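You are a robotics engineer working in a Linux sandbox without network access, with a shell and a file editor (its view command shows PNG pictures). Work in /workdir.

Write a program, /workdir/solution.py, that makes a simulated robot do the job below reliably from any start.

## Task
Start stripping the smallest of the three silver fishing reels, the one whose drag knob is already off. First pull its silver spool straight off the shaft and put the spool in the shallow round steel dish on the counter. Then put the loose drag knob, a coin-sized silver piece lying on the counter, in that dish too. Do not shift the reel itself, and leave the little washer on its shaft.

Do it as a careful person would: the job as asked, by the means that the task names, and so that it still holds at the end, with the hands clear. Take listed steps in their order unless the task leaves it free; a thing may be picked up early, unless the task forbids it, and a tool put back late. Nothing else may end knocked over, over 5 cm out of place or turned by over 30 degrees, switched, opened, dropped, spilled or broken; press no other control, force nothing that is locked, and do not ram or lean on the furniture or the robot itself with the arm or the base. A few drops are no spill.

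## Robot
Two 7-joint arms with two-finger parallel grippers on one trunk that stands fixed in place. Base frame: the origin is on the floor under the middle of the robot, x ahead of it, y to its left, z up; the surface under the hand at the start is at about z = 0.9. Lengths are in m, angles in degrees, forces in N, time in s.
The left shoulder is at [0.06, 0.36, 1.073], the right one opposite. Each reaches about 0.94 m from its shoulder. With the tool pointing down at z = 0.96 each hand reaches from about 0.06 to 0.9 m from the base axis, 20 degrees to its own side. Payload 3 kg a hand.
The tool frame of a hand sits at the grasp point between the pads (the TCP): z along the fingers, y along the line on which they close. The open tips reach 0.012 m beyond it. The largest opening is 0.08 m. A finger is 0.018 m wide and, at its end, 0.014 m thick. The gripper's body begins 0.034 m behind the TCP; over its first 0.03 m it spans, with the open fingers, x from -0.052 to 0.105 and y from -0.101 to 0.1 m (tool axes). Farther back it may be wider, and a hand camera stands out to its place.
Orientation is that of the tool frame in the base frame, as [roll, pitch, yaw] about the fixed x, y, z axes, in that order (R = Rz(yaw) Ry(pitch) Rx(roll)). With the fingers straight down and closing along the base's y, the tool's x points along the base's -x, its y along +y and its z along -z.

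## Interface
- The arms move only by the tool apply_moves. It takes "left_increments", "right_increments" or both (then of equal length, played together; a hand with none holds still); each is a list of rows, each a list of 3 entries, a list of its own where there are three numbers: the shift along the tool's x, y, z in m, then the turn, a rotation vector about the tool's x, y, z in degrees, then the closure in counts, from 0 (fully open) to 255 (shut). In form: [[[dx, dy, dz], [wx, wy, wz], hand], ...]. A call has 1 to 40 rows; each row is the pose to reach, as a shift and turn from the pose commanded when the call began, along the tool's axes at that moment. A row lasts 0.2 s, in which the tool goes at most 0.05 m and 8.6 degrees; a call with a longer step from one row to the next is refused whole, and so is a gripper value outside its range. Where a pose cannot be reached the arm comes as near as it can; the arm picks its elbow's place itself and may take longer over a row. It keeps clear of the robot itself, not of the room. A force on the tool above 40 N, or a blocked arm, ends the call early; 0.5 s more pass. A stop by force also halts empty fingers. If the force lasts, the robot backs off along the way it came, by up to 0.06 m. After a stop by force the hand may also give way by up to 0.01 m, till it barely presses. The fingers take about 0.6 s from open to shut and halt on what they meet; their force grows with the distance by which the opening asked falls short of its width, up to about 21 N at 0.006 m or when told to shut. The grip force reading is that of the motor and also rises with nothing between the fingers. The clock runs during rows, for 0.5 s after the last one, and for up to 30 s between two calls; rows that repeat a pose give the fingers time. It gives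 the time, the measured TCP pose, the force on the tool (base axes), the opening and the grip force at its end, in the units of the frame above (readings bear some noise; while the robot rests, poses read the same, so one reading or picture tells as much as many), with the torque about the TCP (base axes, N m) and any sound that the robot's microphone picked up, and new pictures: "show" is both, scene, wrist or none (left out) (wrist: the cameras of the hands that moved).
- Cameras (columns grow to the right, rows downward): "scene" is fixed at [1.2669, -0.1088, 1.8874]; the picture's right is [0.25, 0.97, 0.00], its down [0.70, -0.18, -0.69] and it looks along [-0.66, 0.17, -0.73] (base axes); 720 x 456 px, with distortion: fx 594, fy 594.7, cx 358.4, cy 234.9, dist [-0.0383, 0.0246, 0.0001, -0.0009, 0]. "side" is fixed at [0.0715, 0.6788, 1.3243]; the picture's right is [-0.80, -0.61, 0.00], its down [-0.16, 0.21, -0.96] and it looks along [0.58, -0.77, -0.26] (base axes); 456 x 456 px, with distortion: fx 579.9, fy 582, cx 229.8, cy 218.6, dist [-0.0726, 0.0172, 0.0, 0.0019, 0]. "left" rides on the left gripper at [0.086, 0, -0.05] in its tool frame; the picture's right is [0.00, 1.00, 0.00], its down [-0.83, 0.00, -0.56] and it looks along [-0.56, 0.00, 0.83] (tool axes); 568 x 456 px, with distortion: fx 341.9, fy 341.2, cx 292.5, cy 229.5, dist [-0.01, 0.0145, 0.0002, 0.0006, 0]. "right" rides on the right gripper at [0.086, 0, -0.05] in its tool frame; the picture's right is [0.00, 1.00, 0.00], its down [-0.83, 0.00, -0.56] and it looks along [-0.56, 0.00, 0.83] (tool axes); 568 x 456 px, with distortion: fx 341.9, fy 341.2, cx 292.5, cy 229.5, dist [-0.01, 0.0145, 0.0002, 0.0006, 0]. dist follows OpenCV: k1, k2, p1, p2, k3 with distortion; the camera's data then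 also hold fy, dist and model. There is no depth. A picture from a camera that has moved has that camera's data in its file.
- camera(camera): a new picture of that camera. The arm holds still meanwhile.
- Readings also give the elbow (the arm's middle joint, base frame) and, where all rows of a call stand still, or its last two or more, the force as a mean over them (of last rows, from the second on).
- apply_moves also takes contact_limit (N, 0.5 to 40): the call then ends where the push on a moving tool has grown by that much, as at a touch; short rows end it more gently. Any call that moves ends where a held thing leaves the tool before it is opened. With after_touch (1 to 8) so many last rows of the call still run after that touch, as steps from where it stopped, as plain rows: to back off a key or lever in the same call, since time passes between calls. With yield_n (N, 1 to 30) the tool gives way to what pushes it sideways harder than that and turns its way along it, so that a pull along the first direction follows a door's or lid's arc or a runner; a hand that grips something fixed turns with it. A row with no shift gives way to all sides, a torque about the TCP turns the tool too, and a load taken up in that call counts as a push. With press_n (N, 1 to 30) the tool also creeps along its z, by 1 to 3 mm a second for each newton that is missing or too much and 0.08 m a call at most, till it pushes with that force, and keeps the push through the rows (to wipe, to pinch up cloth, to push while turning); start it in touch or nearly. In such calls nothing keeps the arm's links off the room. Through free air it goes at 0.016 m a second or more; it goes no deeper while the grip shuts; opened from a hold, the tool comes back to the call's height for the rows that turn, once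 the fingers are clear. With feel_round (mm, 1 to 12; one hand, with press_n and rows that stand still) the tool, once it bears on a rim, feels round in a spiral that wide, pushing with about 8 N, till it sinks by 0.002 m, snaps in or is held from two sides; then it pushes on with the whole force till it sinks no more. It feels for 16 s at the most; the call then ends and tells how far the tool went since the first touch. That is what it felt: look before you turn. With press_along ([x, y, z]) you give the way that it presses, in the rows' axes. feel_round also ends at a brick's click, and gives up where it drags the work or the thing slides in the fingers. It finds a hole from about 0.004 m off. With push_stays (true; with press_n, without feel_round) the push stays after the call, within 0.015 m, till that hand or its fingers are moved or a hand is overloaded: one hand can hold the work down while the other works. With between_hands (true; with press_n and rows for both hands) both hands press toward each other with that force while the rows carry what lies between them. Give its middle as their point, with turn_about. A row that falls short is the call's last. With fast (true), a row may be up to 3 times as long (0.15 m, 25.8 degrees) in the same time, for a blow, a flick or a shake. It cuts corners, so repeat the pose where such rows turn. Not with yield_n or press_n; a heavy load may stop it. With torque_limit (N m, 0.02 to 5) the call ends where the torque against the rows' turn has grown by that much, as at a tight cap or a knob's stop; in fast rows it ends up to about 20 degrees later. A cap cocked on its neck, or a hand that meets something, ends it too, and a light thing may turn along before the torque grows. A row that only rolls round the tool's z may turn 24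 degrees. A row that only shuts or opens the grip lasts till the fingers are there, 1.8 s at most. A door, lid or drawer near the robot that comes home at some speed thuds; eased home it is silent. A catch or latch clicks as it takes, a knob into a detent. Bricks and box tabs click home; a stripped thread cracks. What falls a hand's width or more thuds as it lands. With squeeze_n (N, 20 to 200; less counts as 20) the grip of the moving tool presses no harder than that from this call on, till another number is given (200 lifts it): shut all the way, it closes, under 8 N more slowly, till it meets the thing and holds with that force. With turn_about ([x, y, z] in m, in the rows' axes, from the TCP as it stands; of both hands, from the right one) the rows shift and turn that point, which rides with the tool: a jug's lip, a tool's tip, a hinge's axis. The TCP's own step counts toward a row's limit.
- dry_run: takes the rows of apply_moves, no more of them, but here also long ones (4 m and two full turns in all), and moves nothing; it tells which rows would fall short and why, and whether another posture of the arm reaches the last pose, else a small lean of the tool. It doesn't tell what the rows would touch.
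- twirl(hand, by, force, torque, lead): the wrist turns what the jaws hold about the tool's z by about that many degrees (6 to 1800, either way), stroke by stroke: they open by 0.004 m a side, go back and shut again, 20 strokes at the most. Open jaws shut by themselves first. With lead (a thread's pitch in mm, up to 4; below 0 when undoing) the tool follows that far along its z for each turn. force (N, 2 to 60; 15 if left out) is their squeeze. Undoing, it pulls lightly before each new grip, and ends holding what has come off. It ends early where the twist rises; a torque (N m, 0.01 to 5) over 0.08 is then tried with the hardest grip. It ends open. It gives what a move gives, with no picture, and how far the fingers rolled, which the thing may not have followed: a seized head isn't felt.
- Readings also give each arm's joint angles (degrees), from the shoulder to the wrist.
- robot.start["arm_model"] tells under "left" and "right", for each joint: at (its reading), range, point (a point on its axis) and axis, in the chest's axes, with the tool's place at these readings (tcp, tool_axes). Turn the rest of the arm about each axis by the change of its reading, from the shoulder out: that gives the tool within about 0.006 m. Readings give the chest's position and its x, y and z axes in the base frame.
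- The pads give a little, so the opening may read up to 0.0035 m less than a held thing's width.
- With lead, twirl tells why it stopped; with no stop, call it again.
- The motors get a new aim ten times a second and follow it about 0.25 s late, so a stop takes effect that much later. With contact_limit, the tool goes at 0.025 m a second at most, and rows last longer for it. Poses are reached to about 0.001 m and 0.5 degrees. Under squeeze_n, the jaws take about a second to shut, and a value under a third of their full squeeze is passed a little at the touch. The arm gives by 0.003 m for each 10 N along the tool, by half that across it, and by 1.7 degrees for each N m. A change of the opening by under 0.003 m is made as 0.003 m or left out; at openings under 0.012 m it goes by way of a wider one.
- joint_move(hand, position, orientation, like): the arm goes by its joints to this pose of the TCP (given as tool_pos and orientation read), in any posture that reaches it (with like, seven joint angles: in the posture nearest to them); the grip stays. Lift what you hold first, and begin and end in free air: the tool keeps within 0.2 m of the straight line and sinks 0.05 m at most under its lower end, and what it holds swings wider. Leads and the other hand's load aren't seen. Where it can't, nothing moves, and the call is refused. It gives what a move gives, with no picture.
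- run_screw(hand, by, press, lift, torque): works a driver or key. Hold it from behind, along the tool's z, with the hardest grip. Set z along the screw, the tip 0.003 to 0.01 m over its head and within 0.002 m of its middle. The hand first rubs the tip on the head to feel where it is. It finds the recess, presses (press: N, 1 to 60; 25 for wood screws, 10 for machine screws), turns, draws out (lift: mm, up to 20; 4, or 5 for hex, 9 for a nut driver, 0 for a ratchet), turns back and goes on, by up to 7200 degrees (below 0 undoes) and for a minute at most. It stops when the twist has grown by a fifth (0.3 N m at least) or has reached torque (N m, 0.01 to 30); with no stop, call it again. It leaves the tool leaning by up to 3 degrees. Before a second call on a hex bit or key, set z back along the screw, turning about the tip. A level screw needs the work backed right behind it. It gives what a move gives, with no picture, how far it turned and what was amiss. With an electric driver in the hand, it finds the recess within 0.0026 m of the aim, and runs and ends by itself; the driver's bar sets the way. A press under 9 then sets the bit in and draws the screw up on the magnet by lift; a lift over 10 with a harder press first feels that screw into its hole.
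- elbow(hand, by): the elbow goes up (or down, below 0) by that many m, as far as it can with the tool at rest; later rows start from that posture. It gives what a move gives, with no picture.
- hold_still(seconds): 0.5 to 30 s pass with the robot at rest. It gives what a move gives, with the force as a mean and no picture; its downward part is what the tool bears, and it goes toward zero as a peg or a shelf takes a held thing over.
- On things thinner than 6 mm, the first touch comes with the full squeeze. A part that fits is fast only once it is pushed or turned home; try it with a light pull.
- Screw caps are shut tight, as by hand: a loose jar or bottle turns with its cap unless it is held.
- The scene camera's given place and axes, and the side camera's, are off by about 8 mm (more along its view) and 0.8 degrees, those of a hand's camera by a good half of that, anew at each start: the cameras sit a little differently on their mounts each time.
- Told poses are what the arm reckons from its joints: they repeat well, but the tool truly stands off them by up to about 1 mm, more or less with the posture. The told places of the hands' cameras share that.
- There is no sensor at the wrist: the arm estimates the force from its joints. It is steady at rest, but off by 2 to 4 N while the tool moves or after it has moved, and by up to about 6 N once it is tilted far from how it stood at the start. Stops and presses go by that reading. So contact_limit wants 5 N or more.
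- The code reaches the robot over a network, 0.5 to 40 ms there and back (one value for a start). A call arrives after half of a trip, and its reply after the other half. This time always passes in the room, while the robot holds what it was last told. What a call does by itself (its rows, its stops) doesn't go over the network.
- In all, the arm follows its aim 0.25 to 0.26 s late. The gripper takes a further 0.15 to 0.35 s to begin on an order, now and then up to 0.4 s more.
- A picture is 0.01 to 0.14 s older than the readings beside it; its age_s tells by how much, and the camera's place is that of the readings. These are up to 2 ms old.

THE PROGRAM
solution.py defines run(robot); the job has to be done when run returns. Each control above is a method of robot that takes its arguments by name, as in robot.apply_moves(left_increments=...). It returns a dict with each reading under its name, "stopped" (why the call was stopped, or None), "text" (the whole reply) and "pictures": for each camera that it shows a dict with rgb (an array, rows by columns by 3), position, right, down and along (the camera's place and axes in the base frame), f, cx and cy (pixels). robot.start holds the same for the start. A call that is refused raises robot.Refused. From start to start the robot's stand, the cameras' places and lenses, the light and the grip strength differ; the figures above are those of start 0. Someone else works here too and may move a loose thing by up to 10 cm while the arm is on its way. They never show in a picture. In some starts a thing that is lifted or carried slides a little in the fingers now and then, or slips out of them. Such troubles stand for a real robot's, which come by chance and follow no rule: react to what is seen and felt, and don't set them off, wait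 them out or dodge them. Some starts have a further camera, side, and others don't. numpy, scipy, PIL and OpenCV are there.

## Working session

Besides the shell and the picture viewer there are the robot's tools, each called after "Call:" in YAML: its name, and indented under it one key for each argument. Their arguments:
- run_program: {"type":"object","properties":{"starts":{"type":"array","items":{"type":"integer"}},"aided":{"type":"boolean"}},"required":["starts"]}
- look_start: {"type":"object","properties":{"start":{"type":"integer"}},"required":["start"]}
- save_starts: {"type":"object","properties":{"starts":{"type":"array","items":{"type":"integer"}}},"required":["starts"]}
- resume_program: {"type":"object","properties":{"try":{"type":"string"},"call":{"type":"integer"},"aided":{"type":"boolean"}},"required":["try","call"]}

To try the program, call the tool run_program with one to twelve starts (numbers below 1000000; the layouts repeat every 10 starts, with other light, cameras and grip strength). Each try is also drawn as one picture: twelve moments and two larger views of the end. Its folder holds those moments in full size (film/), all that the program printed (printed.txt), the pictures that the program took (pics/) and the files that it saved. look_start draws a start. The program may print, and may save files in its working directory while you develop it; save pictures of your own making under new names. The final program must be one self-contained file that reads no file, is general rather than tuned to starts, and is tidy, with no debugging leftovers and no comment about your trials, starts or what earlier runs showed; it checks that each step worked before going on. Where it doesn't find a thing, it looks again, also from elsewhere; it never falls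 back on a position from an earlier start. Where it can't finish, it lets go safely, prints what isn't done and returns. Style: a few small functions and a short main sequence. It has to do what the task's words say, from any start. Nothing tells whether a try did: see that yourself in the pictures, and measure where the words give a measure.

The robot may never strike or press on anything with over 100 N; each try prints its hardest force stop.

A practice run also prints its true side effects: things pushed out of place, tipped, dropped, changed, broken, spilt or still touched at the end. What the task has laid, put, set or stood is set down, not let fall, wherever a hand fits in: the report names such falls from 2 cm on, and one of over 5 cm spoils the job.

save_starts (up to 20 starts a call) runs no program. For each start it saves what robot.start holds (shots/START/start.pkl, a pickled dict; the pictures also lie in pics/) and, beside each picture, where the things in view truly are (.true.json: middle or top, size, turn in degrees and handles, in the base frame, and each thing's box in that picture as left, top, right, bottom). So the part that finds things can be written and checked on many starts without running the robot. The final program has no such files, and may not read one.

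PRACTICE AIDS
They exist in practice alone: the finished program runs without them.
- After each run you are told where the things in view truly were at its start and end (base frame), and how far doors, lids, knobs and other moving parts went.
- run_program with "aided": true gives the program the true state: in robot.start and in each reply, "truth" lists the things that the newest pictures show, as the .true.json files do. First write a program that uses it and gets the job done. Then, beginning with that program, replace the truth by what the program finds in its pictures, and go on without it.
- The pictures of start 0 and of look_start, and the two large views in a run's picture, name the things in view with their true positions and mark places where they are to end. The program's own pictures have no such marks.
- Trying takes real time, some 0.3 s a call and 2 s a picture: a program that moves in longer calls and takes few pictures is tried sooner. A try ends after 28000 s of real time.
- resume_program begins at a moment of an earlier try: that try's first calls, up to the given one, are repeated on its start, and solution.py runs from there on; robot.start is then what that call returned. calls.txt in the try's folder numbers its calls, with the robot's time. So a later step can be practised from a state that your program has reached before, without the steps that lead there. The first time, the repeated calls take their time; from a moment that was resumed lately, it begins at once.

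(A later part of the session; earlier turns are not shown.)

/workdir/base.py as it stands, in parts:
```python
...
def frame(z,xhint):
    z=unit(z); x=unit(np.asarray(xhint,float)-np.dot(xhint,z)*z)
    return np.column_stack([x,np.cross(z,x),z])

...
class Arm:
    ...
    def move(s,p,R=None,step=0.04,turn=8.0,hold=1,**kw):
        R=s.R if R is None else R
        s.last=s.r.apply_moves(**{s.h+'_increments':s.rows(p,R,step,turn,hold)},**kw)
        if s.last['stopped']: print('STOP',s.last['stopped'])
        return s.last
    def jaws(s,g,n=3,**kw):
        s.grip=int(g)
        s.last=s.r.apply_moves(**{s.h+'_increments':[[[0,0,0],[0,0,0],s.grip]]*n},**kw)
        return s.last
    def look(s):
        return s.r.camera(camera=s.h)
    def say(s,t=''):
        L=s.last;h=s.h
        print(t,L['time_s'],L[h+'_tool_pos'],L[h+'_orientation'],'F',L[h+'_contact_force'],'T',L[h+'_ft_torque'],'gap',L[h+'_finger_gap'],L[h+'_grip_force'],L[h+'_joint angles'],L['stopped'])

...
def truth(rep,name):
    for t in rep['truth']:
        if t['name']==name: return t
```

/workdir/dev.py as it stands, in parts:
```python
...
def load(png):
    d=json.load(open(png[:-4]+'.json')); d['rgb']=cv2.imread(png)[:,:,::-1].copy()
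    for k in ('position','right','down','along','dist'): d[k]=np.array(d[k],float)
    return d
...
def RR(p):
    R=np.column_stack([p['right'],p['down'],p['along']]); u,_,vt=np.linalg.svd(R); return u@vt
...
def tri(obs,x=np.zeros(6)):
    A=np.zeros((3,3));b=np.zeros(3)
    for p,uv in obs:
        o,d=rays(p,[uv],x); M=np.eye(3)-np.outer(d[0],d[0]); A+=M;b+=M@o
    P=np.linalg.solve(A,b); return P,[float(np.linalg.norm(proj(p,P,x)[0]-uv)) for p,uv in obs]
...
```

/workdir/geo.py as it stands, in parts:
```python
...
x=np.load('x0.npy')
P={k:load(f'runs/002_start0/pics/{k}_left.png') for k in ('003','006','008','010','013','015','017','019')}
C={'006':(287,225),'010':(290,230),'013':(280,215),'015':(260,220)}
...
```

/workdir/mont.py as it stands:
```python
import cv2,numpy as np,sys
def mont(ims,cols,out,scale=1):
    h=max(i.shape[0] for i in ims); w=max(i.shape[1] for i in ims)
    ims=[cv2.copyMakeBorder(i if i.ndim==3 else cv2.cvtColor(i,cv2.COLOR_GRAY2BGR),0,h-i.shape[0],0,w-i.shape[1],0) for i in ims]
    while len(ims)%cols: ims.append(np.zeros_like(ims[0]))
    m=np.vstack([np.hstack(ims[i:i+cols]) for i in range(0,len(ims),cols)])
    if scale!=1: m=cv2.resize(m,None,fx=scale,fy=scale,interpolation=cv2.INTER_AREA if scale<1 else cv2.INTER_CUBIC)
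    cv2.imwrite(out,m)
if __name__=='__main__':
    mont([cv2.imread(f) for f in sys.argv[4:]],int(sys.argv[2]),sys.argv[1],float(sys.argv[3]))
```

View /workdir/v/a.png

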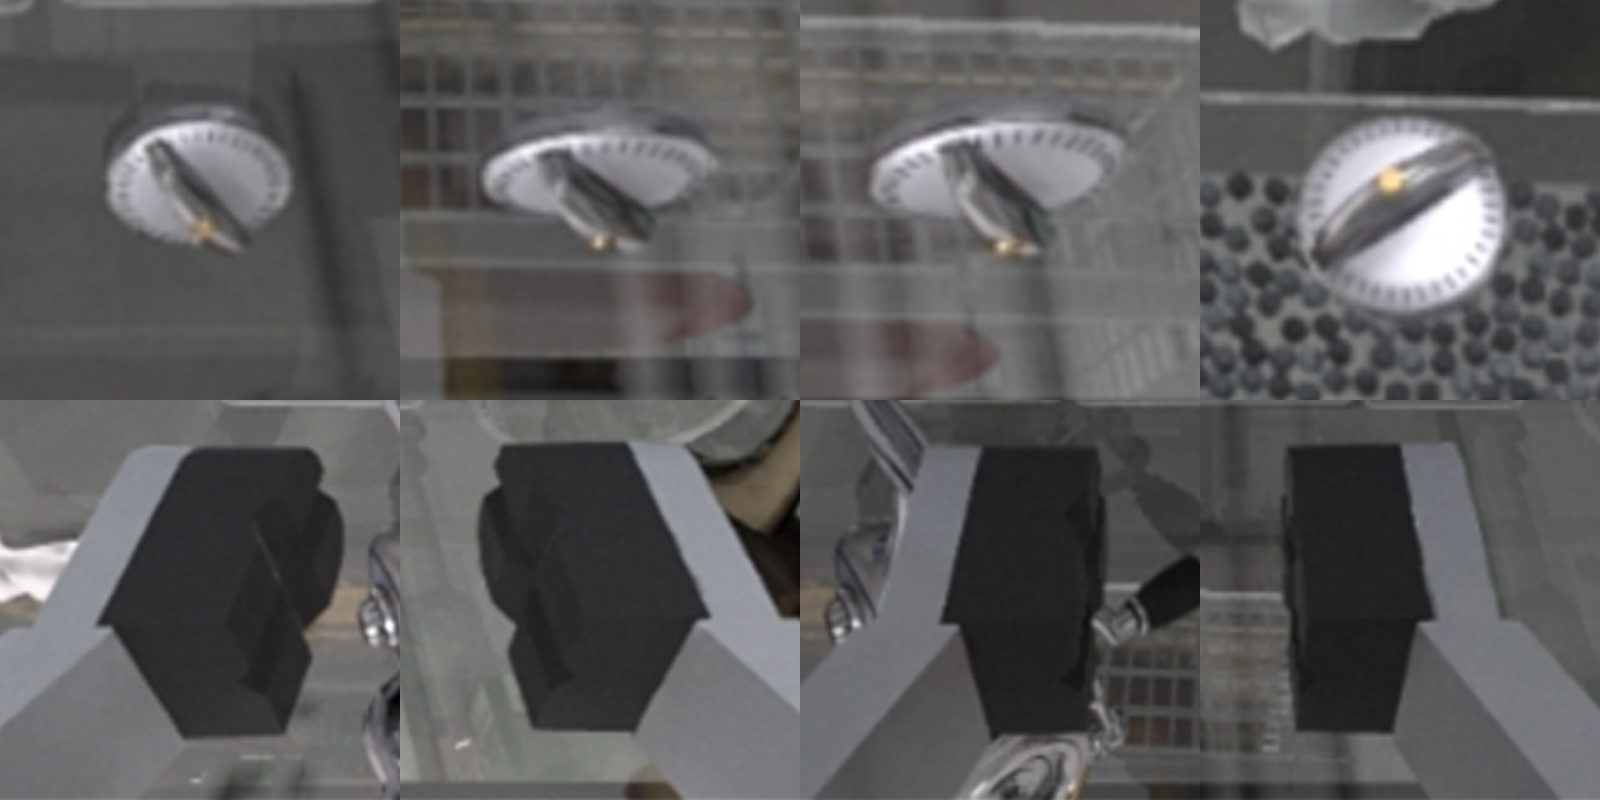

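```bash
cd /workdir; cat > fing.py <<'E'
from dev import *
from scipy.ndimage import map_coordinates, gaussian_filter
import re
P={os.path.basename(f)[:3]:load(f) for f in sorted(glob.glob('runs/005_start3/pics/*left.png'))}
x=np.load('x3.npy')
tool=np.array([0.45,0.1512,1.05]); TR=Rot.from_euler('xyz',[-179.9,0,179.9],degrees=True).as_matrix()
print(open('runs/005_start3/printed.txt').read()[:900])
p=P['003']; print((p['position']-tool)@TR, TR.T@RR(p))
for s in range(4):
    d=pickle.load(open(f'shots/{s}/start.pkl','rb'))
    for h in ('left','right'):
        T=Rot.from_euler('xyz',d[h+'_orientation'],degrees=True).as_matrix(); q=d['pictures'][h]
        print(s,h,((q['position']-d[h+'_tool_pos'])@T).round(4),(q['along']@T).round(3),(q['right']@T).round(3),q['f'],q['cx'],q['cy'],q['rgb'].shape)
def cpt(n,q,X,Y): return np.array([q[0]-60+X*0.3,q[1]-60+Y*0.3])
# same pad corner at two openings
for name,o in dict(cornerL=[('003',(115,395),100,220,-.0399),('008',(215,395),143,218,-.01205)],cornerR=[('003',(450,395),310,214,.0399),('008',(360,395),235,218,.01205)],
   tipL=[('003',(115,395),190,49,-.0399),('008',(215,395),180,47,-.01205)],tipR=[('003',(450,395),226,42,.0399),('008',(360,395),200,45,.01205)],
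   botL=[('003',(115,395),185,337,-.0399),('008',(215,395),190,334,-.01205)],botR=[('003',(450,395),236,330,.0399),('008',(360,395),208,332,.01205)]).items():
    obs=[]
    for n,q,X,Y,g in o:
        pp=dict(P[n]); pp['position']=pp['position']-TR[:,1]*g; obs.append((pp,cpt(n,q,X,Y)))
    Q,e=tri(obs,x); print(name,((Q-tool)@TR*1e3).round(1),np.round(e,2))
E
python3 fing.py
```

```text
 4.3 [0.4499, 0.1512, 1.05] [-179.9, 0.0, 179.9] F [-0.4, 0.4, 0.3] T [-0.12, -0.05, 0.05] gap 0.0799 0.1 [13.8, -17.2, 13.8, 140.1, 4.9, 56.7, 24.2] None
 5.9 [0.45, 0.1512, 1.05] [-179.9, 0.0, 179.9] F [-0.3, 0.5, 0.3] T [-0.13, -0.03, 0.05] gap 0.049 0.0 [13.8, -17.2, 13.8, 140.1, 4.9, 56.7, 24.2] None
 7.5 [0.45, 0.1512, 1.05] [-179.9, 0.0, 179.9] F [-0.4, 0.6, 0.4] T [-0.15, -0.05, 0.04] gap 0.0241 0.0 [13.8, -17.2, 13.8, 140.1, 4.9, 56.7, 24.2] None
 9.5 [0.45, 0.1512, 1.05] [-179.9, 0.0, 179.9] F [-0.4, 0.6, 0.3] T [-0.14, -0.05, 0.06] gap 0.0041 0.0 [13.8, -17.2, 13.8, 140.1, 4.9, 56.7, 24.2] None
 11.5 [0.45, 0.1512, 1.05] [-179.9, 0.0, 179.9] F [-0.3, 0.5, 0.2] T [-0.14, -0.03, 0.06] gap 0.0796 0.1 [13.8, -17.2, 13.8, 140.1, 4.9, 56.7, 24.2] None
 13.9 [0.4656, -0.1009, 1.0209] [179.8, -34.2, -179.8] F [-1.1, 0.5, -1.4] T [-0.2, -0.06, 0.09] gap 0.0796 0.1 [24.3, 32.1, 22.3, 82
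[ 0.08670004 -0.00013806 -0.04969983] [[-5.96301867e-05 -8.26345461e-01 -5.63163542e-01]
 [ 9.99999504e-01 -6.09069865e-04  7.87820816e-04]
 [-9.94018098e-04 -5.63163216e-01  8.26345088e-01]]
0 left [ 0.0857 -0.0003 -0.0498] [-0.563  0.001  0.827] [0.002 1.    0.001] 341.9 292.5 229.5 (456, 568, 3)
0 right [ 0.0861  0.001  -0.0505] [-0.562  0.001  0.827] [0.002 1.    0.   ] 341.9 292.5 229.5 (456, 568, 3)
1 left [ 0.0865  0.0002 -0.0499] [-0.564 -0.002  0.826] [-0.001  1.     0.001] 341.9 292.5 229.5 (456, 568, 3)
1 right [ 0.0851 -0.0002 -0.0506] [-0.565 -0.001  0.825] [-0.001  1.     0.001] 341.9 292.5 229.5 (456, 568, 3)
2 left [ 0.0864  0.0005 -0.0498] [-0.561 -0.001  0.828] [0.    1.    0.001] 341.9 292.5 229.5 (456, 568, 3)
2 right [ 0.0869 -0.0014 -0.0506] [-0.561 -0.     0.828] [0.    1.    0.001] 341.9 292.5 229.5 (456, 568, 3)
3 left [ 0.0868  0.0001 -0.0497] [-0.563  0.001  0.826] [-0.     1.    -0.001] 341.9 292.5 229.5 (456, 568, 3)
3 right [ 0.0854 -0.0011 -0.0508] [-0.562  0.001  0.827] [-0.     1.    -0.001] 341.9 292.5 229.5 (456, 568, 3)
cornerL [ 9.8 -9.2 -4.4] [0.29 0.28]
cornerR [ 8.9  9.3 -4.1] [0.36 0.35]
tipL [ 8.5 -9.7 11.3] [0.1 0.1]
tipR [ 8.7  9.3 11.1] [0.18 0.18]
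botL [-7.4 -8.  -4.7] [0.11 0.11]
botR [-11.2   9.7  -3.1] [0.1 0.1]
```

```bash
cd /workdir; cat > t1.py <<'E'
from dev import *
import re
P=[load(f) for f in sorted(glob.glob('runs/005_start3/pics/*left.png'))][1:]
L=[l for l in open('runs/005_start3/printed.txt') if ' F ' in l]
for p,l in zip(P,L):
    b=re.findall(r'\[.*?\]',l); t=np.array(eval(b[0])); T=Rot.from_euler('xyz',eval(b[1]),degrees=True).as_matrix()
    print(t,((p['position']-t)@T*1e3).round(1),(p['along']@T).round(4),(p['right']@T).round(4))
import collections
print(collections.Counter((lambda q:(q['f'],q['cx'],q['cy'],q['rgb'].shape))(pickle.load(open(f'shots/{s}/start.pkl','rb'))['pictures']['left']) for s in range(20)))
E
python3 t1.py
```

```text
[0.4499 0.1512 1.05  ] [ 86.6  -0.1 -49.7] [-5.632e-01  8.000e-04  8.264e-01] [-1.e-04  1.e+00 -9.e-04]
[0.45   0.1512 1.05  ] [ 86.6  -0.  -49.7] [-5.631e-01  7.000e-04  8.265e-01] [-1.e-04  1.e+00 -9.e-04]
[0.45   0.1512 1.05  ] [ 86.6  -0.  -49.7] [-5.631e-01  7.000e-04  8.265e-01] [-1.e-04  1.e+00 -9.e-04]
[0.45   0.1512 1.05  ] [ 86.6  -0.  -49.7] [-5.631e-01  7.000e-04  8.265e-01] [-1.e-04  1.e+00 -9.e-04]
[0.45   0.1512 1.05  ] [ 86.6  -0.  -49.7] [-5.631e-01  7.000e-04  8.265e-01] [-1.e-04  1.e+00 -9.e-04]
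[ 0.4656 -0.1009  1.0209] [ 86.1   0.3 -49.5] [-0.5628  0.0014  0.8266] [ 5.0e-04  1.0e+00 -1.4e-03]
[ 0.3973 -0.0998  1.026 ] [ 86.7   0.1 -49.8] [-0.5633 -0.      0.8263] [-1.e-03  1.e+00 -5.e-04]
[ 0.3934 -0.1001  1.0011] [ 86.9   0.  -50.2] [-5.617e-01  1.000e-04  8.273e-01] [-5.e-04  1.e+00 -5.e-04]
[ 0.4228 -0.      1.0615] [ 86.9  -0.2 -49.8] [-0.5625  0.0012  0.8268] [ 7.e-04  1.e+00 -9.e-04]
[ 0.473  -0.1     0.9802] [ 86.7   0.1 -49.6] [-0.5623  0.0012  0.827 ] [-1.0e-04  1.0e+00 -1.5e-03]
[ 0.5968 -0.0441  1.0365] [ 86.8   0.2 -49.8] [-5.634e-01 -3.000e-04  8.262e-01] [-9.e-04  1.e+00 -2.e-04]
[ 0.6169 -0.0556  0.9809] [ 86.9   0.  -50.2] [-5.619e-01  4.000e-04  8.272e-01] [-0.001   1.     -0.0012]
[ 0.6372 -0.0752  0.981 ] [ 86.9   0.2 -50.1] [-5.626e-01  6.000e-04  8.267e-01] [-0.0011  1.     -0.0014]
[0.6679 0.133  1.0244] [ 85.8   0.5 -50. ] [-5.628e-01 -7.000e-04  8.267e-01] [-1.e-04  1.e+00  8.e-04]
[0.7075 0.1326 1.0232] [ 85.6   0.6 -50. ] [-5.627e-01 -8.000e-04  8.268e-01] [-1.e-03  1.e+00  2.e-04]
[0.6276 0.1322 1.0238] [ 85.8   0.6 -50.1] [-5.633e-01  1.000e-04  8.263e-01] [-1.e-03  1.e+00 -7.e-04]
[0.6685 0.1724 1.0031] [ 85.6   0.3 -50. ] [-5.632e-01 -8.000e-04  8.263e-01] [-7.0000e-04  1.0001e+00  5.0000e-04]
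[0.6679 0.0912 1.0536] [ 85.9   0.5 -50.2] [-0.5625 -0.      0.8267] [-2.e-04  1.e+00 -0.e+00]
Counter({(341.9, 292.5, 229.5, (456, 568, 3)): 20})
```

```bash
cd /workdir; cat > vis.py <<'E'
import numpy as np, cv2
from scipy.spatial.transform import Rotation as Rot
def unit(v):
    v=np.asarray(v,float); return v/np.linalg.norm(v,axis=-1,keepdims=True)
EYE=np.array([0.086,0,-0.05]); 
EYE_AXES=np.column_stack([[0,1,0],[-0.8266,0,-0.5628],[-0.5628,0,0.8266]])
class View:
    def __init__(s,pic,mount=np.zeros(6)):
        s.pic=pic
        told=Rot.from_matrix(np.column_stack([pic['right'],pic['down'],pic['along']])).as_matrix()
        s.tool_axes=told@EYE_AXES.T; s.tool=pic['position']-s.tool_axes@EYE
        s.origin=pic['position']+told@mount[:3]; s.axes=told@Rot.from_rotvec(mount[3:]).as_matrix()
        s.rgb=pic['rgb']; s.grey=cv2.cvtColor(s.rgb,cv2.COLOR_RGB2GRAY).astype(np.float32)
    def lens(s,q):
        p=s.pic; k1,k2,p1,p2,k3=p['dist']
        z=np.maximum(q[...,2],1e-3); x=np.clip(q[...,0]/z,-2,2); y=np.clip(q[...,1]/z,-2,2); r=x*x+y*y; g=1+r*(k1+r*(k2+r*k3))
        return np.stack([p['f']*(x*g+2*p1*x*y+p2*(r+2*x*x))+p['cx'],p['fy']*(y*g+p1*(r+2*y*y)+2*p2*x*y)+p['cy']],-1)
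    def project(s,P): return s.lens((P-s.origin)@s.axes)
    def grad(s,sig):
        g=cv2.GaussianBlur(np.log(s.grey+20),(0,0),sig)
        return np.dstack([cv2.Sobel(g,cv2.CV_32F,1,0),cv2.Sobel(g,cv2.CV_32F,0,1)])/8
def sample(im,uv):
    sh=uv.shape[:-1]; f=uv.reshape(-1,2).astype(np.float32); n=len(f); f=np.vstack([f,np.zeros((-n%1000,2),np.float32)]).reshape(-1,1000,2)
    o=cv2.remap(im,f,None,cv2.INTER_LINEAR); return o.reshape(-1,*im.shape[2:])[:n].reshape(sh+im.shape[2:])
def search(score,x,span,levels=6,n=5,shrink=0.5):
    x=np.array(x,float); span=np.array(span,float)
    g=np.stack(np.meshgrid(*[np.linspace(-1,1,n)]*len(x)),-1).reshape(-1,len(x))
    for _ in range(levels):
        c=x+g*span; v=score(c); x=c[v.argmax()]; span=span*shrink
    return x,v.max()
def pad_edges(gap,G):
    t=np.linspace(0.12,0.88,10)[:,None]; P=[];N=[]
    for s in (1,-1):
        y1=s*(gap/2+G[1]); y2=s*(gap/2+G[2])
        for a,b in (((G[0],y1,0.011),(G[0],y1,-0.004)),((0.008,y2,G[3]),(-0.008,y2,G[3]))):
            a=np.array(a);b=np.array(b); P.append(a+(b-a)*t); N.append(np.tile((b-a)*s,(len(t),1)))
    return np.vstack(P),unit(np.vstack(N))
G0=[0.0088,0.0093,0.0087,-0.0042]
def calib(views,gaps,G=G0):
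    def scorer(sig):
        D=[]
        for v,gap in zip(views,gaps):
            P,T=pad_edges(gap,G); q=(P-EYE)@EYE_AXES; t=unit(v.lens(q+T@EYE_AXES*1e-4)-v.lens(q))
            D.append((v,q,np.c_[t[:,1],-t[:,0]],v.grad(sig)))
        def f(c):
            tot=0
            for v,q,n,g in D:
                Q=q[None]-c[:,None,:3]; 
                if c.shape[1]>3: Q=Q+c[:,None,3:4]*np.stack([Q[...,1],-Q[...,0],0*Q[...,0]],-1)
                r=(sample(g,v.lens(Q))*n).sum(-1); tot=tot+(np.sign(r)*np.sqrt(abs(r))).mean(1)
            return tot/len(D)
        return f
    x,_=search(scorer(2.0),[0,0,0],[0.012]*3,levels=1,n=31)
    x,s=search(scorer(1.0),[*x,0],[0.001,0.001,0.001,0.015],levels=8,shrink=0.6)
    return np.r_[x[:3],0,0,x[3]],s
E
cat > t2.py <<'E'
from dev import load,glob,pickle,mont,os
from vis import *
P={os.path.basename(f)[:3]:load(f) for f in sorted(glob.glob('runs/005_start3/pics/*left.png'))}
np.set_printoptions(precision=2,suppress=True,linewidth=150)
sc=np.array([1e3]*3+[57.3]*3)
for k,g in (('000',.0799),('003',.0799),('006',.049),('008',.0241),('010',.0041),('013',.0796),('035',.0796)):
    x,s=calib([View(P[k])],[g]); print(k,x*sc,round(s,3))
X=[]
for s in range(20):
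    d=pickle.load(open(f'shots/{s}/start.pkl','rb'))
    for h in ('left','right'):
        x,q=calib([View(d['pictures'][h])],[d[h+'_finger_gap']]); X.append(x*sc); print(s,h,x*sc,round(q,3),np.linalg.norm(x[:3]*1e3).round(1))
print(np.mean(X,0),np.std(X,0))
E
python3 t2.py
```

```text
000 [ 2.51 -4.18 -3.34  0.    0.    0.35] 0.509
003 [ 2.5  -4.16 -3.34  0.    0.    0.34] 0.498
006 [ 2.51 -3.93 -3.62  0.    0.    0.35] 0.489
008 [ 2.55 -3.82 -4.29  0.    0.    0.36] 0.489
010 [ 2.32 -4.18 -5.74  0.    0.    0.02] 0.462
013 [ 2.54 -4.16 -3.38  0.    0.    0.39] 0.493
035 [ 2.51 -4.2  -3.4   0.    0.    0.36] 0.527
0 left [ 1.74  1.71  4.98  0.    0.   -0.08] 0.543 5.5
0 right [ 1.7   3.22 -1.03  0.    0.   -0.15] 0.513 3.8
1 left [ 2.02 -5.49 -2.95  0.    0.    0.43] 0.493 6.6
1 right [3.5  1.87 3.33 0.   0.   0.19] 0.513 5.2
2 left [-0.44  2.42 -8.2   0.    0.   -0.29] 0.544 8.6
2 right [-0.05 -0.09  6.73  0.    0.    0.14] 0.525 6.7
3 left [ 2.51 -4.18 -3.34  0.    0.    0.35] 0.509 5.9
3 right [ 0.87 -0.19 -2.42  0.    0.    0.18] 0.506 2.6
4 left [ 3.24 -7.29  7.81  0.    0.   -0.64] 0.283 11.2
4 right [ 1.85 -4.18  8.41  0.    0.   -0.23] 0.444 9.6
5 left [-0.19  1.37 11.48  0.    0.   -0.95] 0.531 11.6
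5 right [ 2.02  1.64 11.18  0.    0.   -0.12] 0.486 11.5
6 left [-0.42 -0.53  7.02  0.    0.   -0.11] 0.518 7.1
6 right [ 2.14 -0.1  -0.33  0.    0.    0.  ] 0.51 2.2
7 left [-3.27 -2.47  0.07  0.    0.   -0.02] 0.526 4.1
7 right [3.58 2.52 0.44 0.   0.   0.  ] 0.524 4.4
8 left [-1.65 -1.31  3.04  0.    0.   -0.34] 0.531 3.7
8 right [ 3.53 -1.54  1.25  0.    0.    0.14] 0.466 4.1
9 left [-0.93 -2.7   3.54  0.    0.    0.15] 0.503 4.5
9 right [-6.86 -9.87 -2.71  0.    0.   -0.88] 0.523 12.3
10 left [-1.7  -1.76  0.83  0.    0.   -0.12] 0.496 2.6
10 right [-4.04  0.25 -0.19  0.    0.   -0.26] 0.476 4.1
11 left [ -1.73   4.46 -10.09   0.     0.     0.42] 0.529 11.2
11 right [ 1.06  2.23 -8.53  0.    0.    0.22] 0.505 8.9
12 left [2.38 1.42 3.55 0.   0.   0.57] 0.476 4.5
12 right [ 0.9   4.97 -1.34  0.    0.   -0.71] 0.494 5.2
13 left [-2.89  0.54  0.34  0.    0.    0.16] 0.541 3.0
13 right [1.32 4.71 2.94 0.   0.   0.1 ] 0.49 5.7
14 left [-0.59 -0.84  3.73  0.    0.   -0.53] 0.491 3.9
14 right [ 0.4  -5.17  4.3   0.    0.   -0.48] 0.514 6.7
15 left [ 2.98 -1.49 -1.74  0.    0.    0.23] 0.523 3.8
15 right [1.75 3.03 9.89 0.   0.   0.02] 0.507 10.5
16 left [ 3.39 -1.34  3.74  0.    0.   -0.24] 0.532 5.2
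16 right [ -3.95   0.78 -10.35   0.     0.    -0.26] 0.471 11.1
17 left [-6.74  1.61  1.3   0.    0.   -0.06] 0.514 7.0
17 right [1.3  1.62 3.11 0.   0.   0.25] 0.49 3.7
18 left [  7.9   -8.21 -10.14   0.     0.     0.71] 0.513 15.3
18 right [-1.23 -1.47  6.8   0.    0.    0.04] 0.521 7.1
19 left [ 3.33  1.56 -2.86  0.    0.   -0.13] 0.489 4.7
19 right [5.52 0.78 3.66 0.   0.   0.28] 0.507 6.7
[ 0.61 -0.44  1.18  0.    0.   -0.05] [2.98 3.38 5.53 0.   0.   0.36]
```

```bash
cd /workdir; sed -i 's/G0=\[0.0088,0.0093,0.0087,-0.0042\]/G0=[0.0088,0.0090,0.0084,-0.0042]/; s/\[0,0,0\],\[0.012\]\*3,levels=1,n=31/[0,0,0],[0.015,0.015,0.024],levels=1,n=35/' vis.py; cat > t3.py <<'E'
from dev import load,glob,pickle,mont,os
from vis import *
np.set_printoptions(precision=2,suppress=True,linewidth=150)
def views(run,h,keys):
    m,s=calib([View(load(f'runs/{run}/pics/000_{h}.png'))],[0.0799])
    return [View(load(f'runs/{run}/pics/{k}_{h}.png'),m) for k in keys]
c=np.array([0.672,0.0805,0.962]); a=unit([-0.05,0.64,0.768]); v=np.array([0.17,0.76,-0.625]); v=unit(v-(v@a)*a); u=np.cross(a,v)
V5=views('005_start3','left',['035','037','039','041','044'])
V2=views('002_start0','left',['003','006','008','010','013','015'])
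print(sorted(os.listdir('runs/004_start0/pics'))[8:20:2])
V4=views('004_start0','right',[os.path.basename(f)[:3] for f in sorted(glob.glob('runs/004_start0/pics/*right.png'))[1:3]])
def evid(V,c,e1,e2,e3,rs,hs,sig=0.7):
    t=np.linspace(0,2*np.pi,72,endpoint=False); rad=np.cos(t)[:,None]*e1+np.sin(t)[:,None]*e2; tan=np.cross(e3,rad)
    P=c+rs[None,:,None,None]*rad+hs[:,None,None,None]*e3; out=[];sg=[];dk=[]
    for w in V:
        uv=w.project(P); T=unit(w.project(P+1e-4*tan)-uv); n=np.stack([-T[...,1],T[...,0]],-1)*np.sign((c-w.origin)@e3)*-1
        g=sample(w.grad(sig),uv); r=(g*n).sum(-1); tt=(g*T).sum(-1)
        out.append(((r*r-tt*tt)/(r*r+tt*tt+0.05**2)).mean(-1)); sg.append((r/np.sqrt(r*r+tt*tt+0.05**2)).mean(-1))
        L=np.log(w.grey+20); dk.append(sample(cv2.GaussianBlur(L,(0,0),2)-cv2.GaussianBlur(L,(0,0),0.6),uv).mean(-1))
    return np.mean(out,0),np.mean(sg,0),np.mean(dk,0)
def plot(E,rs,hs,S=8):
    ims=[]
    for e in E:
        e=e/abs(e).max(); im=np.dstack([np.clip(-e,0,1),abs(e)**3,np.clip(e,0,1)])[::-1]*255
        im=cv2.resize(im.astype(np.uint8),None,fx=S/2,fy=S/2,interpolation=cv2.INTER_NEAREST)
        for i,r in enumerate(rs):
            if abs(r*1e3/5-round(r*1e3/5))<1e-3: cv2.putText(im,'%d'%round(r*1e3),(int(i*S/2),12),0,0.4,(255,255,255)); cv2.line(im,(int(i*S/2)+2,14),(int(i*S/2)+2,im.shape[0]),(70,70,70))
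        for i,h in enumerate(hs[::-1]):
            if abs(h*1e3/5-round(h*1e3/5))<1e-3: cv2.putText(im,'%d'%round(h*1e3),(0,int(i*S/2)),0,0.4,(255,255,255)); cv2.line(im,(0,int(i*S/2)+2),(im.shape[1],int(i*S/2)+2),(70,70,70))
        ims.append(im)
    return ims
if __name__=='__main__':
    rs=np.arange(2,26,0.2)*1e-3; hs=np.arange(5,25,0.2)*1e-3
    ims=plot(evid(V5+V2[:5],c,u,v,a,rs,hs),rs,hs)
    X,Y,Z=np.eye(3)
    rs=np.arange(42,66,0.2)*1e-3; hs=np.arange(-2,28,0.25)*1e-3
    ims+=plot(evid(views('005_start3','left',['013','015','017','020','022']),np.array([.423,-.1,.9]),X,Y,Z,rs,hs),rs,hs)
    rs=np.arange(5,20,0.125)*1e-3; hs=np.arange(-2,10,0.2)*1e-3
    ims+=plot(evid(views('005_start3','left',['027','029','031','035','037'])+views('002_start0','left',['013','015','017','019'])+V4[:1],np.array([.707,-.015,.9]),X,Y,Z,rs,hs),rs,hs)
    mont(ims,3,'v/a.png')
    # bail
    for ang in range(110,290,15):
        d=np.cos(np.radians(ang))*u+np.sin(np.radians(ang))*v
        R,H=np.meshgrid(np.arange(25,50,.25)*1e-3,np.arange(-10,20,.25)*1e-3); P=c+R[...,None]*d+H[...,None]*a; s=0
        for w in V5+V2+V4[:1]:
            f=w.rgb.astype(np.float32); s=s+sample(cv2.GaussianBlur(np.clip(f[...,0]-f[...,2],0,60),(0,0),1.2),w.project(P))
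        i=np.unravel_index(s.argmax(),s.shape); print(ang,R[i]*1e3,round(H[i]*1e3,1),int(s.max()))
E
python3 t3.py
```

```text
['004_right.json', '006_right.json', '008_right.json', '011_right.json', '013_left.json', '015_left.json']
110 35.25 0.2 34
125 47.5 -4.5 78
140 41.0 6.5 353
155 42.0 8.2 423
170 42.25 9.2 447
185 41.75 10.0 470
200 41.25 9.5 523
215 40.5 8.5 521
230 39.25 7.0 542
245 37.5 5.0 567
260 35.50000000000001 2.5 530
275 39.25 10.5 110
```

View /workdir/v/a.png

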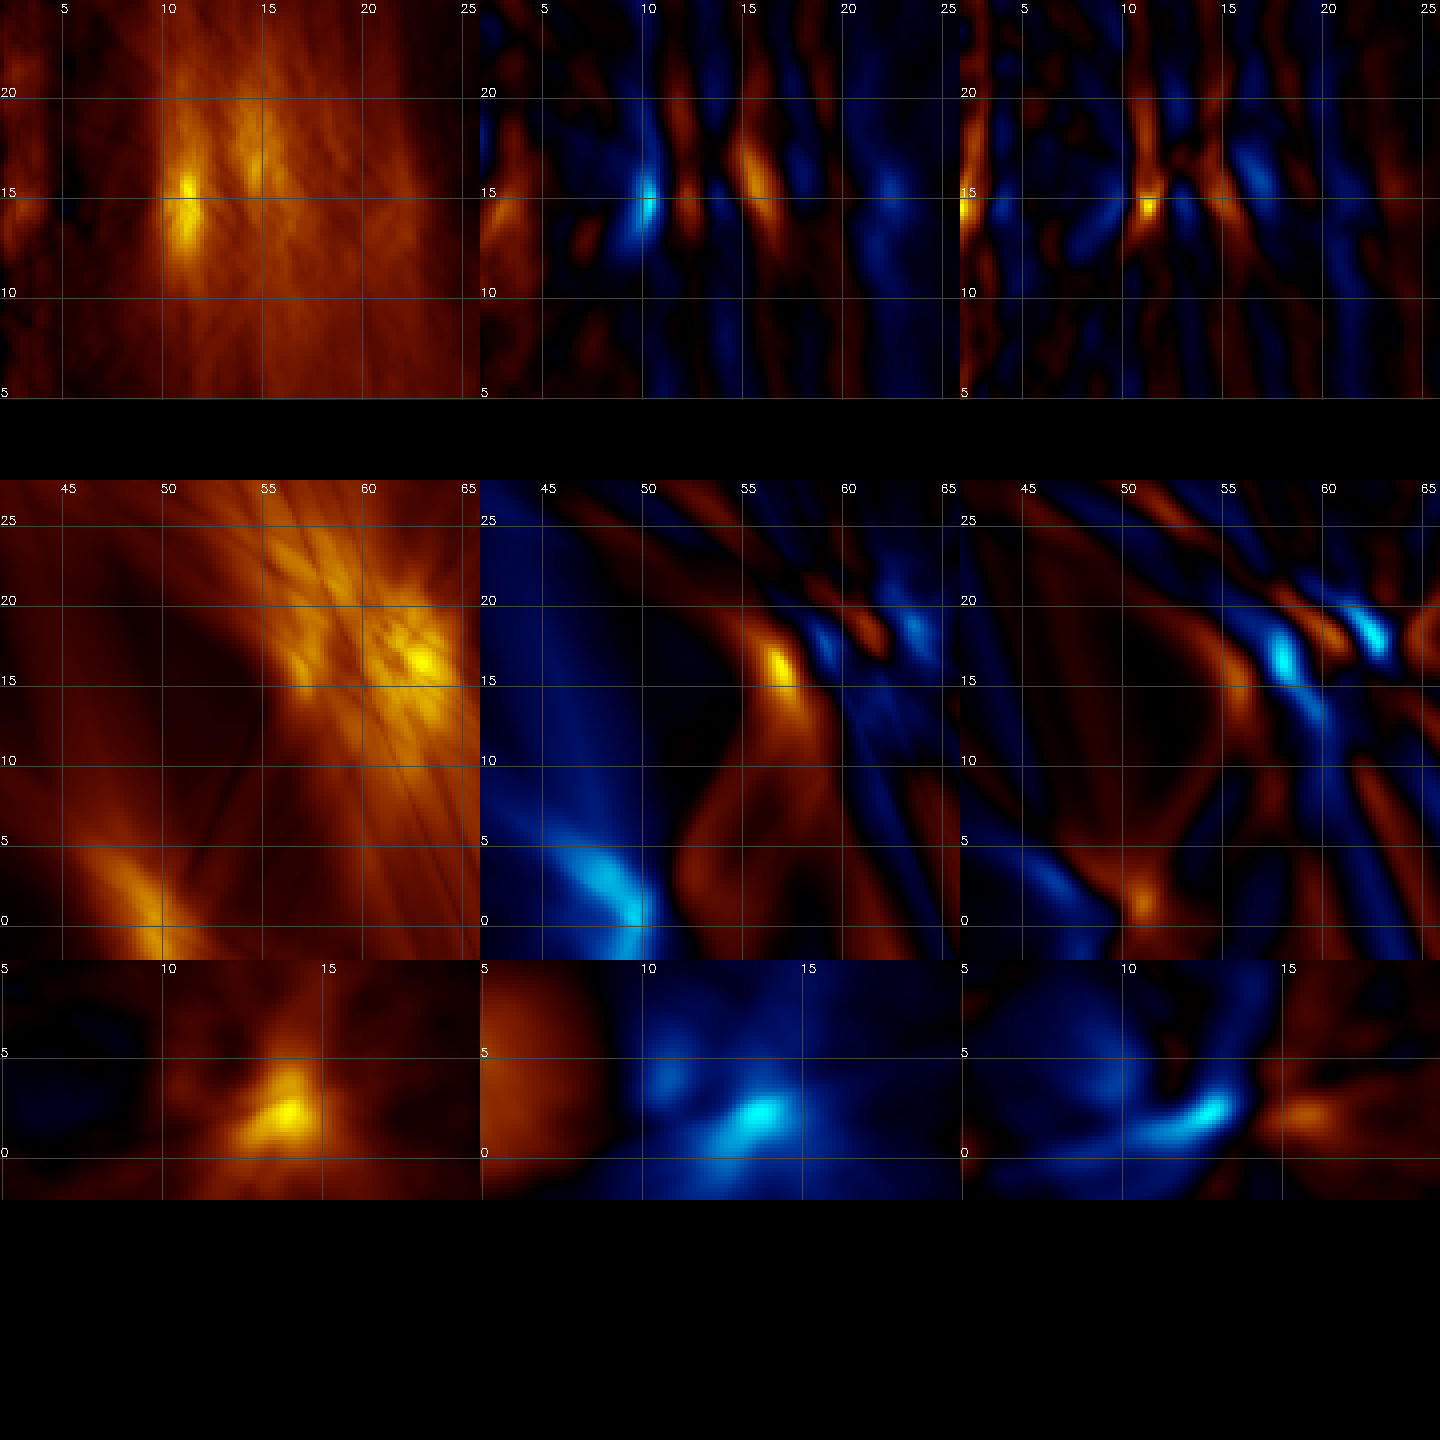

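```bash
cd /workdir; cat > main_x5.py <<'E'
rot=lambda ax,d: Rot.from_rotvec(np.radians(d)*unit(ax)).as_matrix()
def kn(rep):
    t=truth(rep,'small silver reel drag knob'); 
    if t: print('      knob',t['centre'],t['yaw'],t['tilt'])
    return t
def run(robot):
    Q=Arm(robot,'right')
    k=np.array(truth(robot.start,'small silver reel drag knob')['centre'])
    K=frame([0,0,-1],[0,-1,0]); Q.grip=115
    Q.move([k[0]-0.05,k[1]-0.1,1.15],K,hold=2); Q.say()
    Q.move([k[0],k[1],0.96],K,hold=2); Q.say(); kn(Q.look())
    Q.move([k[0],k[1],0.92],K,step=0.01,hold=2); Q.say(); kn(Q.look())
    Q.move([k[0],k[1],0.909],K,step=0.002,hold=2,contact_limit=6); Q.say('touch')
    Q.last=robot.hold_still(seconds=0.5); Q.say('rest')
    Q.move([k[0],k[1],0.9125],K,step=0.002,hold=2); Q.say('back')
    Q.jaws(255,n=6); Q.say('shut'); kn(Q.look())
    Q.move([k[0],k[1],0.95],K,step=0.01,hold=2); Q.say('lift'); kn(Q.look())
    Q.move([0.58,-0.04,0.95],K,step=0.02,hold=2)
    Q.move([0.44,0.05,0.97],K,step=0.02,hold=2); Q.say('carried'); kn(Q.look())
    Q.move([0.44,0.05,0.92],K,step=0.02,hold=2)
    Q.move([0.44,0.05,0.909],K,step=0.002,hold=2,contact_limit=6); Q.say('touch')
    Q.jaws(115,n=2); Q.move([0.44,0.05,0.94],K); t=kn(Q.look())
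    for az,z in ((35,0.9135),(35,0.915),(35,0.917),(35,0.920),(-55,0.9135),(-55,0.915),(-55,0.9165),(-55,0.918),(-55,0.921),(-10,0.918)):
        k=np.array(t['centre']); az=az+t['yaw']+90
        K=frame([0,0,-1],[np.sin(np.radians(az)),-np.cos(np.radians(az)),0])
        Q.move([k[0],k[1],0.94],K,hold=2)
        Q.move([k[0],k[1],z],K,step=0.01,hold=2); Q.move([k[0],k[1],z],K,hold=2)
        Q.jaws(255,n=2); Q.say('az %d z %.4f'%(az,z))
        Q.jaws(115,n=2); Q.move([k[0],k[1],0.94],K); t=kn(Q.look())
E
cat base.py main_x5.py > solution.py
```

```text
(no output)
```

Call:
run_program:
  starts: [3]
  aided: true

```text
start 3: the program ran to its end; ended at 110 s after 90 calls; force stops 0; side effects: none; picture: runs/006_start3/film.png
truly, at the start (base frame, m): small silver reel middle [0.644, 0.064, 0.938], turned -103.0 degrees; small silver reel spool middle [0.672, 0.081, 0.962], turned -103.0 degrees; parts dish middle [0.423, -0.1, 0.911], turned -90.0 degrees; small silver reel drag knob middle [0.707, -0.015, 0.906], turned -90.0 degrees; bronze reel bail middle [0.651, 0.348, 1.0], turned to -0.0 degrees (shut 0.0, open 118.0); bronze reel drag knob middle [0.628, 0.378, 1.002], turned -93.0 degrees; bronze reel spool middle [0.632, 0.36, 0.98], turned -93.0 degrees; bronze reel rotor middle [0.636, 0.344, 0.96], turned to -0.0 degrees (shut 0.0, open 360.0); bronze reel anti-reverse switch middle [0.664, 0.328, 0.944], turned to -22.0 degrees (shut -22.0, open 22.0); bronze reel middle [0.598, 0.332, 0.949], turned -93.0 degrees; bronze reel crank middle [0.638, 0.367, 0.917], turned to -0.0 degrees (shut 0.0, open 360.0); small silver reel bail middle [0.691, 0.093, 0.959], turned to -0.0 degrees (shut 0.0, open 118.0); bronze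 reel grip middle [0.641, 0.421, 0.917], turned to 0.0 degrees (shut 0.0, open 360.0); small silver reel grip middle [0.687, 0.127, 0.913], turned to 0.0 degrees (shut 0.0, open 360.0); small silver reel rotor middle [0.673, 0.068, 0.946], turned to -0.0 degrees (shut 0.0, open 360.0); small silver reel crank middle [0.678, 0.085, 0.913], turned to -0.0 degrees (shut 0.0, open 360.0)
truly, at the end (base frame, m): small silver reel middle [0.644, 0.064, 0.938], turned -103.0 degrees; small silver reel spool middle [0.672, 0.081, 0.962], turned -103.0 degrees; parts dish middle [0.423, -0.1, 0.911], turned -90.0 degrees; small silver reel drag knob middle [0.439, 0.048, 0.906], turned -69.0 degrees; bronze reel bail middle [0.651, 0.348, 1.0], turned to -0.0 degrees (shut 0.0, open 118.0); bronze reel drag knob middle [0.628, 0.378, 1.002], turned -93.0 degrees; bronze reel spool middle [0.632, 0.36, 0.98], turned -93.0 degrees; small silver reel rotor middle [0.673, 0.068, 0.946], turned to -0.0 degrees (shut 0.0, open 360.0); bronze reel rotor middle [0.636, 0.344, 0.96], turned to -0.0 degrees (shut 0.0, open 360.0); small silver reel crank middle [0.678, 0.085, 0.913], turned to -0.0 degrees (shut 0.0, open 360.0); bronze reel anti-reverse switch middle [0.664, 0.328, 0.944], turned to -22.0 degrees (shut -22.0, open 22.0); small silver reel anti-reverse switch middle [0.692, 0.052, 0.934], turned to -22.0 degrees (shut -22.0, open 22.0); bronze reel middle [0.598, 0.332, 0.949], turned -93.0 degrees; small silver reel bail middle [0.691, 0.093, 0.959], turned to -0.0 degrees (shut 0.0, open 118.0); small silver reel grip middle [0.687, 0.127, 0.913], turned to 0.0 degrees (shut 0.0, open 360.0); torn tissue scrap middle [0.682, -0.079, 0.906], its own corners [[0.654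, -0.092, 0.902], [0.689, -0.105, 0.9], [0.698, -0.074, 0.902], [0.679, -0.052, 0.9]], 64% lying open
truly, parts that move: bronze reel bail turns from 0 (shut) to 118 (open) degrees: -0 at the start, -0 to -0 on the way, -0 at the end; bronze reel rotor turns from 0 (shut) to 360 (open) degrees: -0 at the start, -0 to -0 on the way, -0 at the end; bronze reel anti-reverse switch turns from -22 (shut) to 22 (open) degrees: -22 at the start, -22 to -22 on the way, -22 at the end; bronze reel crank turns from 0 (shut) to 360 (open) degrees: -0 at the start, -0 to -0 on the way, -0 at the end; small silver reel bail turns from 0 (shut) to 118 (open) degrees: -0 at the start, -0 to -0 on the way, -0 at the end; bronze reel grip turns from 0 (shut) to 360 (open) degrees: 0 at the start, 0 to 0 on the way, 0 at the end; small silver reel grip turns from 0 (shut) to 360 (open) degrees: 0 at the start, 0 to 0 on the way, 0 at the end; small silver reel rotor turns from 0 (shut) to 360 (open) degrees: -0 at the start, -0 to -0 on the way, -0 at the end
he tool got
touch 24.4 [0.4399, 0.0501, 0.9122] [-179.7, 0.0, -90.0] F [0.3, -0.6, 1.2] T [0.13, 0.02, 0.12] gap 0.0258 40.4 [30.7, 15.1, 16.7, 125.1, -6.9, 40.4, -37.9] stopped in row 8 (right hand): the force on the tool changed by as much as was asked; the commanded pose now lies on the row's line, as far along as the tool got
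      knob [0.44, 0.051, 0.906] -90.0 0
az 35 z 0.9135 33.0 [0.4403, 0.0507, 0.9132] [179.9, -0.3, -54.8] F [0.2, 1.5, 1.0] T [-0.11, 0.1, 0.05] gap 0.0265 40.6 [26.7, 15.6, 20.7, 124.6, -8.7, 41.2, -71.9] None
      knob [0.44, 0.051, 0.906] -90.0 0
az 35 z 0.9150 40.5 [0.4408, 0.0505, 0.9144] [-179.9, 0.4, -54.7] F [-0.1, 0.4, 0.7] T [0.02, 0.08, 0.0] gap 0.0265 39.7 [26.1, 15.4, 21.2, 124.9, -7.9, 40.8, -72.8] None
      knob [0.44, 0.051, 0.906] -90.0 0
az 35 z 0.9170 48.0 [0.4402, 0.0509, 0.917] [180.0, -0.1, -55.2] F [0.6, 1.3, 0.2] T [-0.2, 0.15, 0.0] gap 0.0238 40.1 [26.3, 15.1, 21.2, 124.7, -8.4, 41.4, -71.8] None
      knob [0.44, 0.051, 0.906] -90.0 0
az 35 z 0.9200 55.8 [0.4396, 0.0518, 0.9244] [-179.7, -0.2, -55.0] F [-1.4, 1.0, 9.4] T [-0.03, 0.04, -0.25] gap 0.0 31.2 [26.1, 14.4, 21.5, 124.6, -8.2, 42.1, -71.9] None
      knob [0.441, 0.051, 0.906] -91.0 0
az -56 z 0.9135 67.1 [0.4411, 0.0509, 0.9137] [179.9, 0.0, -146.1] F [0.6, 0.1, -0.9] T [0.15, -0.03, -0.09] gap 0.0265 39.9 [34.7, 14.9, 12.5, 124.7, -4.8, 40.8, 16.5] None
      knob [0.441, 0.05, 0.906] -90.0 0
az -55 z 0.9150 74.8 [0.4408, 0.0492, 0.9148] [-179.6, -0.2, -145.2] F [-0.3, -0.7, 1.1] T [0.14, -0.09, -0.06] gap 0.0248 40.3 [34.6, 14.7, 12.6, 124.7, -5.3, 41.3, 16.1] None
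      knob [0.439, 0.048, 0.906] -114.0 0
az -79 z 0.9165 82.8 [0.44, 0.0483, 0.9174] [-179.9, 0.2, -169.2] F [1.9, -0.6, 4.4] T [0.07, 0.2, 0.03] gap 0.0044 40.1 [36.5, 14.0, 10.6, 125.2, -4.2, 41.0, 39.2] None
      knob [0.439, 0.048, 0.906] -114.0 0
az -79 z 0.9180 90.9 [0.4392, 0.0478, 0.9176] [180.0, -0.1, -168.7] F [0.8, 0.9, 2.4] T [0.09, 0.11, 0.11] gap 0.0044 40.1 [36.3, 13.9, 10.9, 125.3, -4.0, 41.2, 38.5] None
      knob [0.439, 0.048, 0.906] -114.0 0
az -79 z 0.9210 98.4 [0.439, 0.0478, 0.9209] [-180.0, -0.1, -169.1] F [0.1, 1.1, 0.7] T [0.0, 0.0, 0.05] gap 0.0041 39.9 [36.2, 13.6, 11.0, 125.3, -3.9, 41.5, 38.9] None
      knob [0.439, 0.048, 0.906] -114.0 0
az -34 z 0.9180 107.2 [0.4394, 0.049, 0.9191] [179.9, 0.3, -124.2] F [2.1, 0.8, 3.7] T [-0.04, 0.14, 0.04] gap 0.0041 39.9 [31.5, 14.1, 15.7, 125.3, -5.6, 41.0, -4.8] None
      knob [0.439, 0.048, 0.906] -69.0 0
```

```bash
cd /workdir; cut -c1-150 runs/006_start3/printed.txt | head -17; python3 mont.py v/a.png 4 0.75 $(ls runs/006_start3/pics/*right.png | sed -n '2,9p')
```

```text
 3.4 [0.6569, -0.1149, 1.1497] [-179.8, -0.1, -90.1] F [0.0, 0.6, 0.2] T [0.02, 0.03, -0.03] gap 0.0439 0.0 [16.5, 15.6, 6.9, 86.5, -2.1, 77.9, -66.4]
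 5.5 [0.7057, -0.0143, 0.9599] [179.9, 0.2, -90.1] F [0.6, 0.4, 1.7] T [-0.07, 0.09, 0.04] gap 0.0439 0.0 [22.2, 39.6, 8.1, 77.3, -5.5, 63.5, -58.9] N
      knob [0.707, -0.015, 0.906] -90.0 0
 7.3 [0.7071, -0.0154, 0.9207] [179.9, -0.1, -89.8] F [1.8, 0.1, 1.3] T [-0.12, 0.14, -0.09] gap 0.0439 0.0 [22.2, 42.4, 7.9, 78.3, -6.2, 59.8, -58.9]
      knob [0.707, -0.015, 0.906] -90.0 0
STOP stopped in row 7 (right hand): the force on the tool changed by as much as was asked; the commanded pose now lies on the row's line, as far along
touch 9.4 [0.7076, -0.0153, 0.9122] [179.9, -0.1, -89.8] F [-0.2, -0.1, 2.0] T [0.03, -0.04, 0.04] gap 0.0439 0.0 [22.2, 43.1, 7.9, 78.5, -6.3, 59.0, 
rest 10.5 [0.7076, -0.0153, 0.9122] [179.9, -0.1, -89.8] F [-0.3, -0.1, 1.6] T [0.02, -0.04, 0.05] gap 0.0439 0.1 [22.2, 43.1, 7.9, 78.4, -6.3, 59.0, 
back 11.6 [0.7076, -0.0153, 0.9122] [179.9, -0.1, -89.8] F [-0.3, -0.1, 1.4] T [0.03, -0.03, 0.04] gap 0.0439 0.0 [22.2, 43.1, 7.9, 78.4, -6.3, 59.0, 
shut 13.8 [0.7075, -0.0143, 0.9123] [179.9, -0.1, -89.8] F [0.4, -0.9, -0.7] T [0.09, 0.04, -0.02] gap 0.0258 40.3 [22.3, 43.2, 7.9, 78.3, -6.3, 59.1,
      knob [0.708, -0.014, 0.906] -90.0 0
lift 15.6 [0.7067, -0.0153, 0.9496] [180.0, -0.1, -90.3] F [0.4, 0.6, -0.5] T [0.08, -0.1, -0.2] gap 0.0258 40.0 [22.1, 40.4, 8.2, 77.5, -6.0, 62.6, -
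      knob [0.707, -0.015, 0.944] -91.0 0
carried 20.7 [0.4404, 0.0504, 0.969] [179.9, 0.0, -89.9] F [-0.1, -0.1, 0.8] T [0.07, -0.1, -0.04] gap 0.0258 40.3 [30.1, 9.5, 17.5, 122.9, -3.7, 48.1
      knob [0.44, 0.051, 0.963] -90.0 0
STOP stopped in row 8 (right hand): the force on the tool changed by as much as was asked; the commanded pose now lies on the row's line, as far along
touch 24.4 [0.4399, 0.0501, 0.9122] [-179.7, 0.0, -90.0] F [0.3, -0.6, 1.2] T [0.13, 0.02, 0.12] gap 0.0258 40.4 [30.7, 15.1, 16.7, 125.1, -6.9, 40.4,
```

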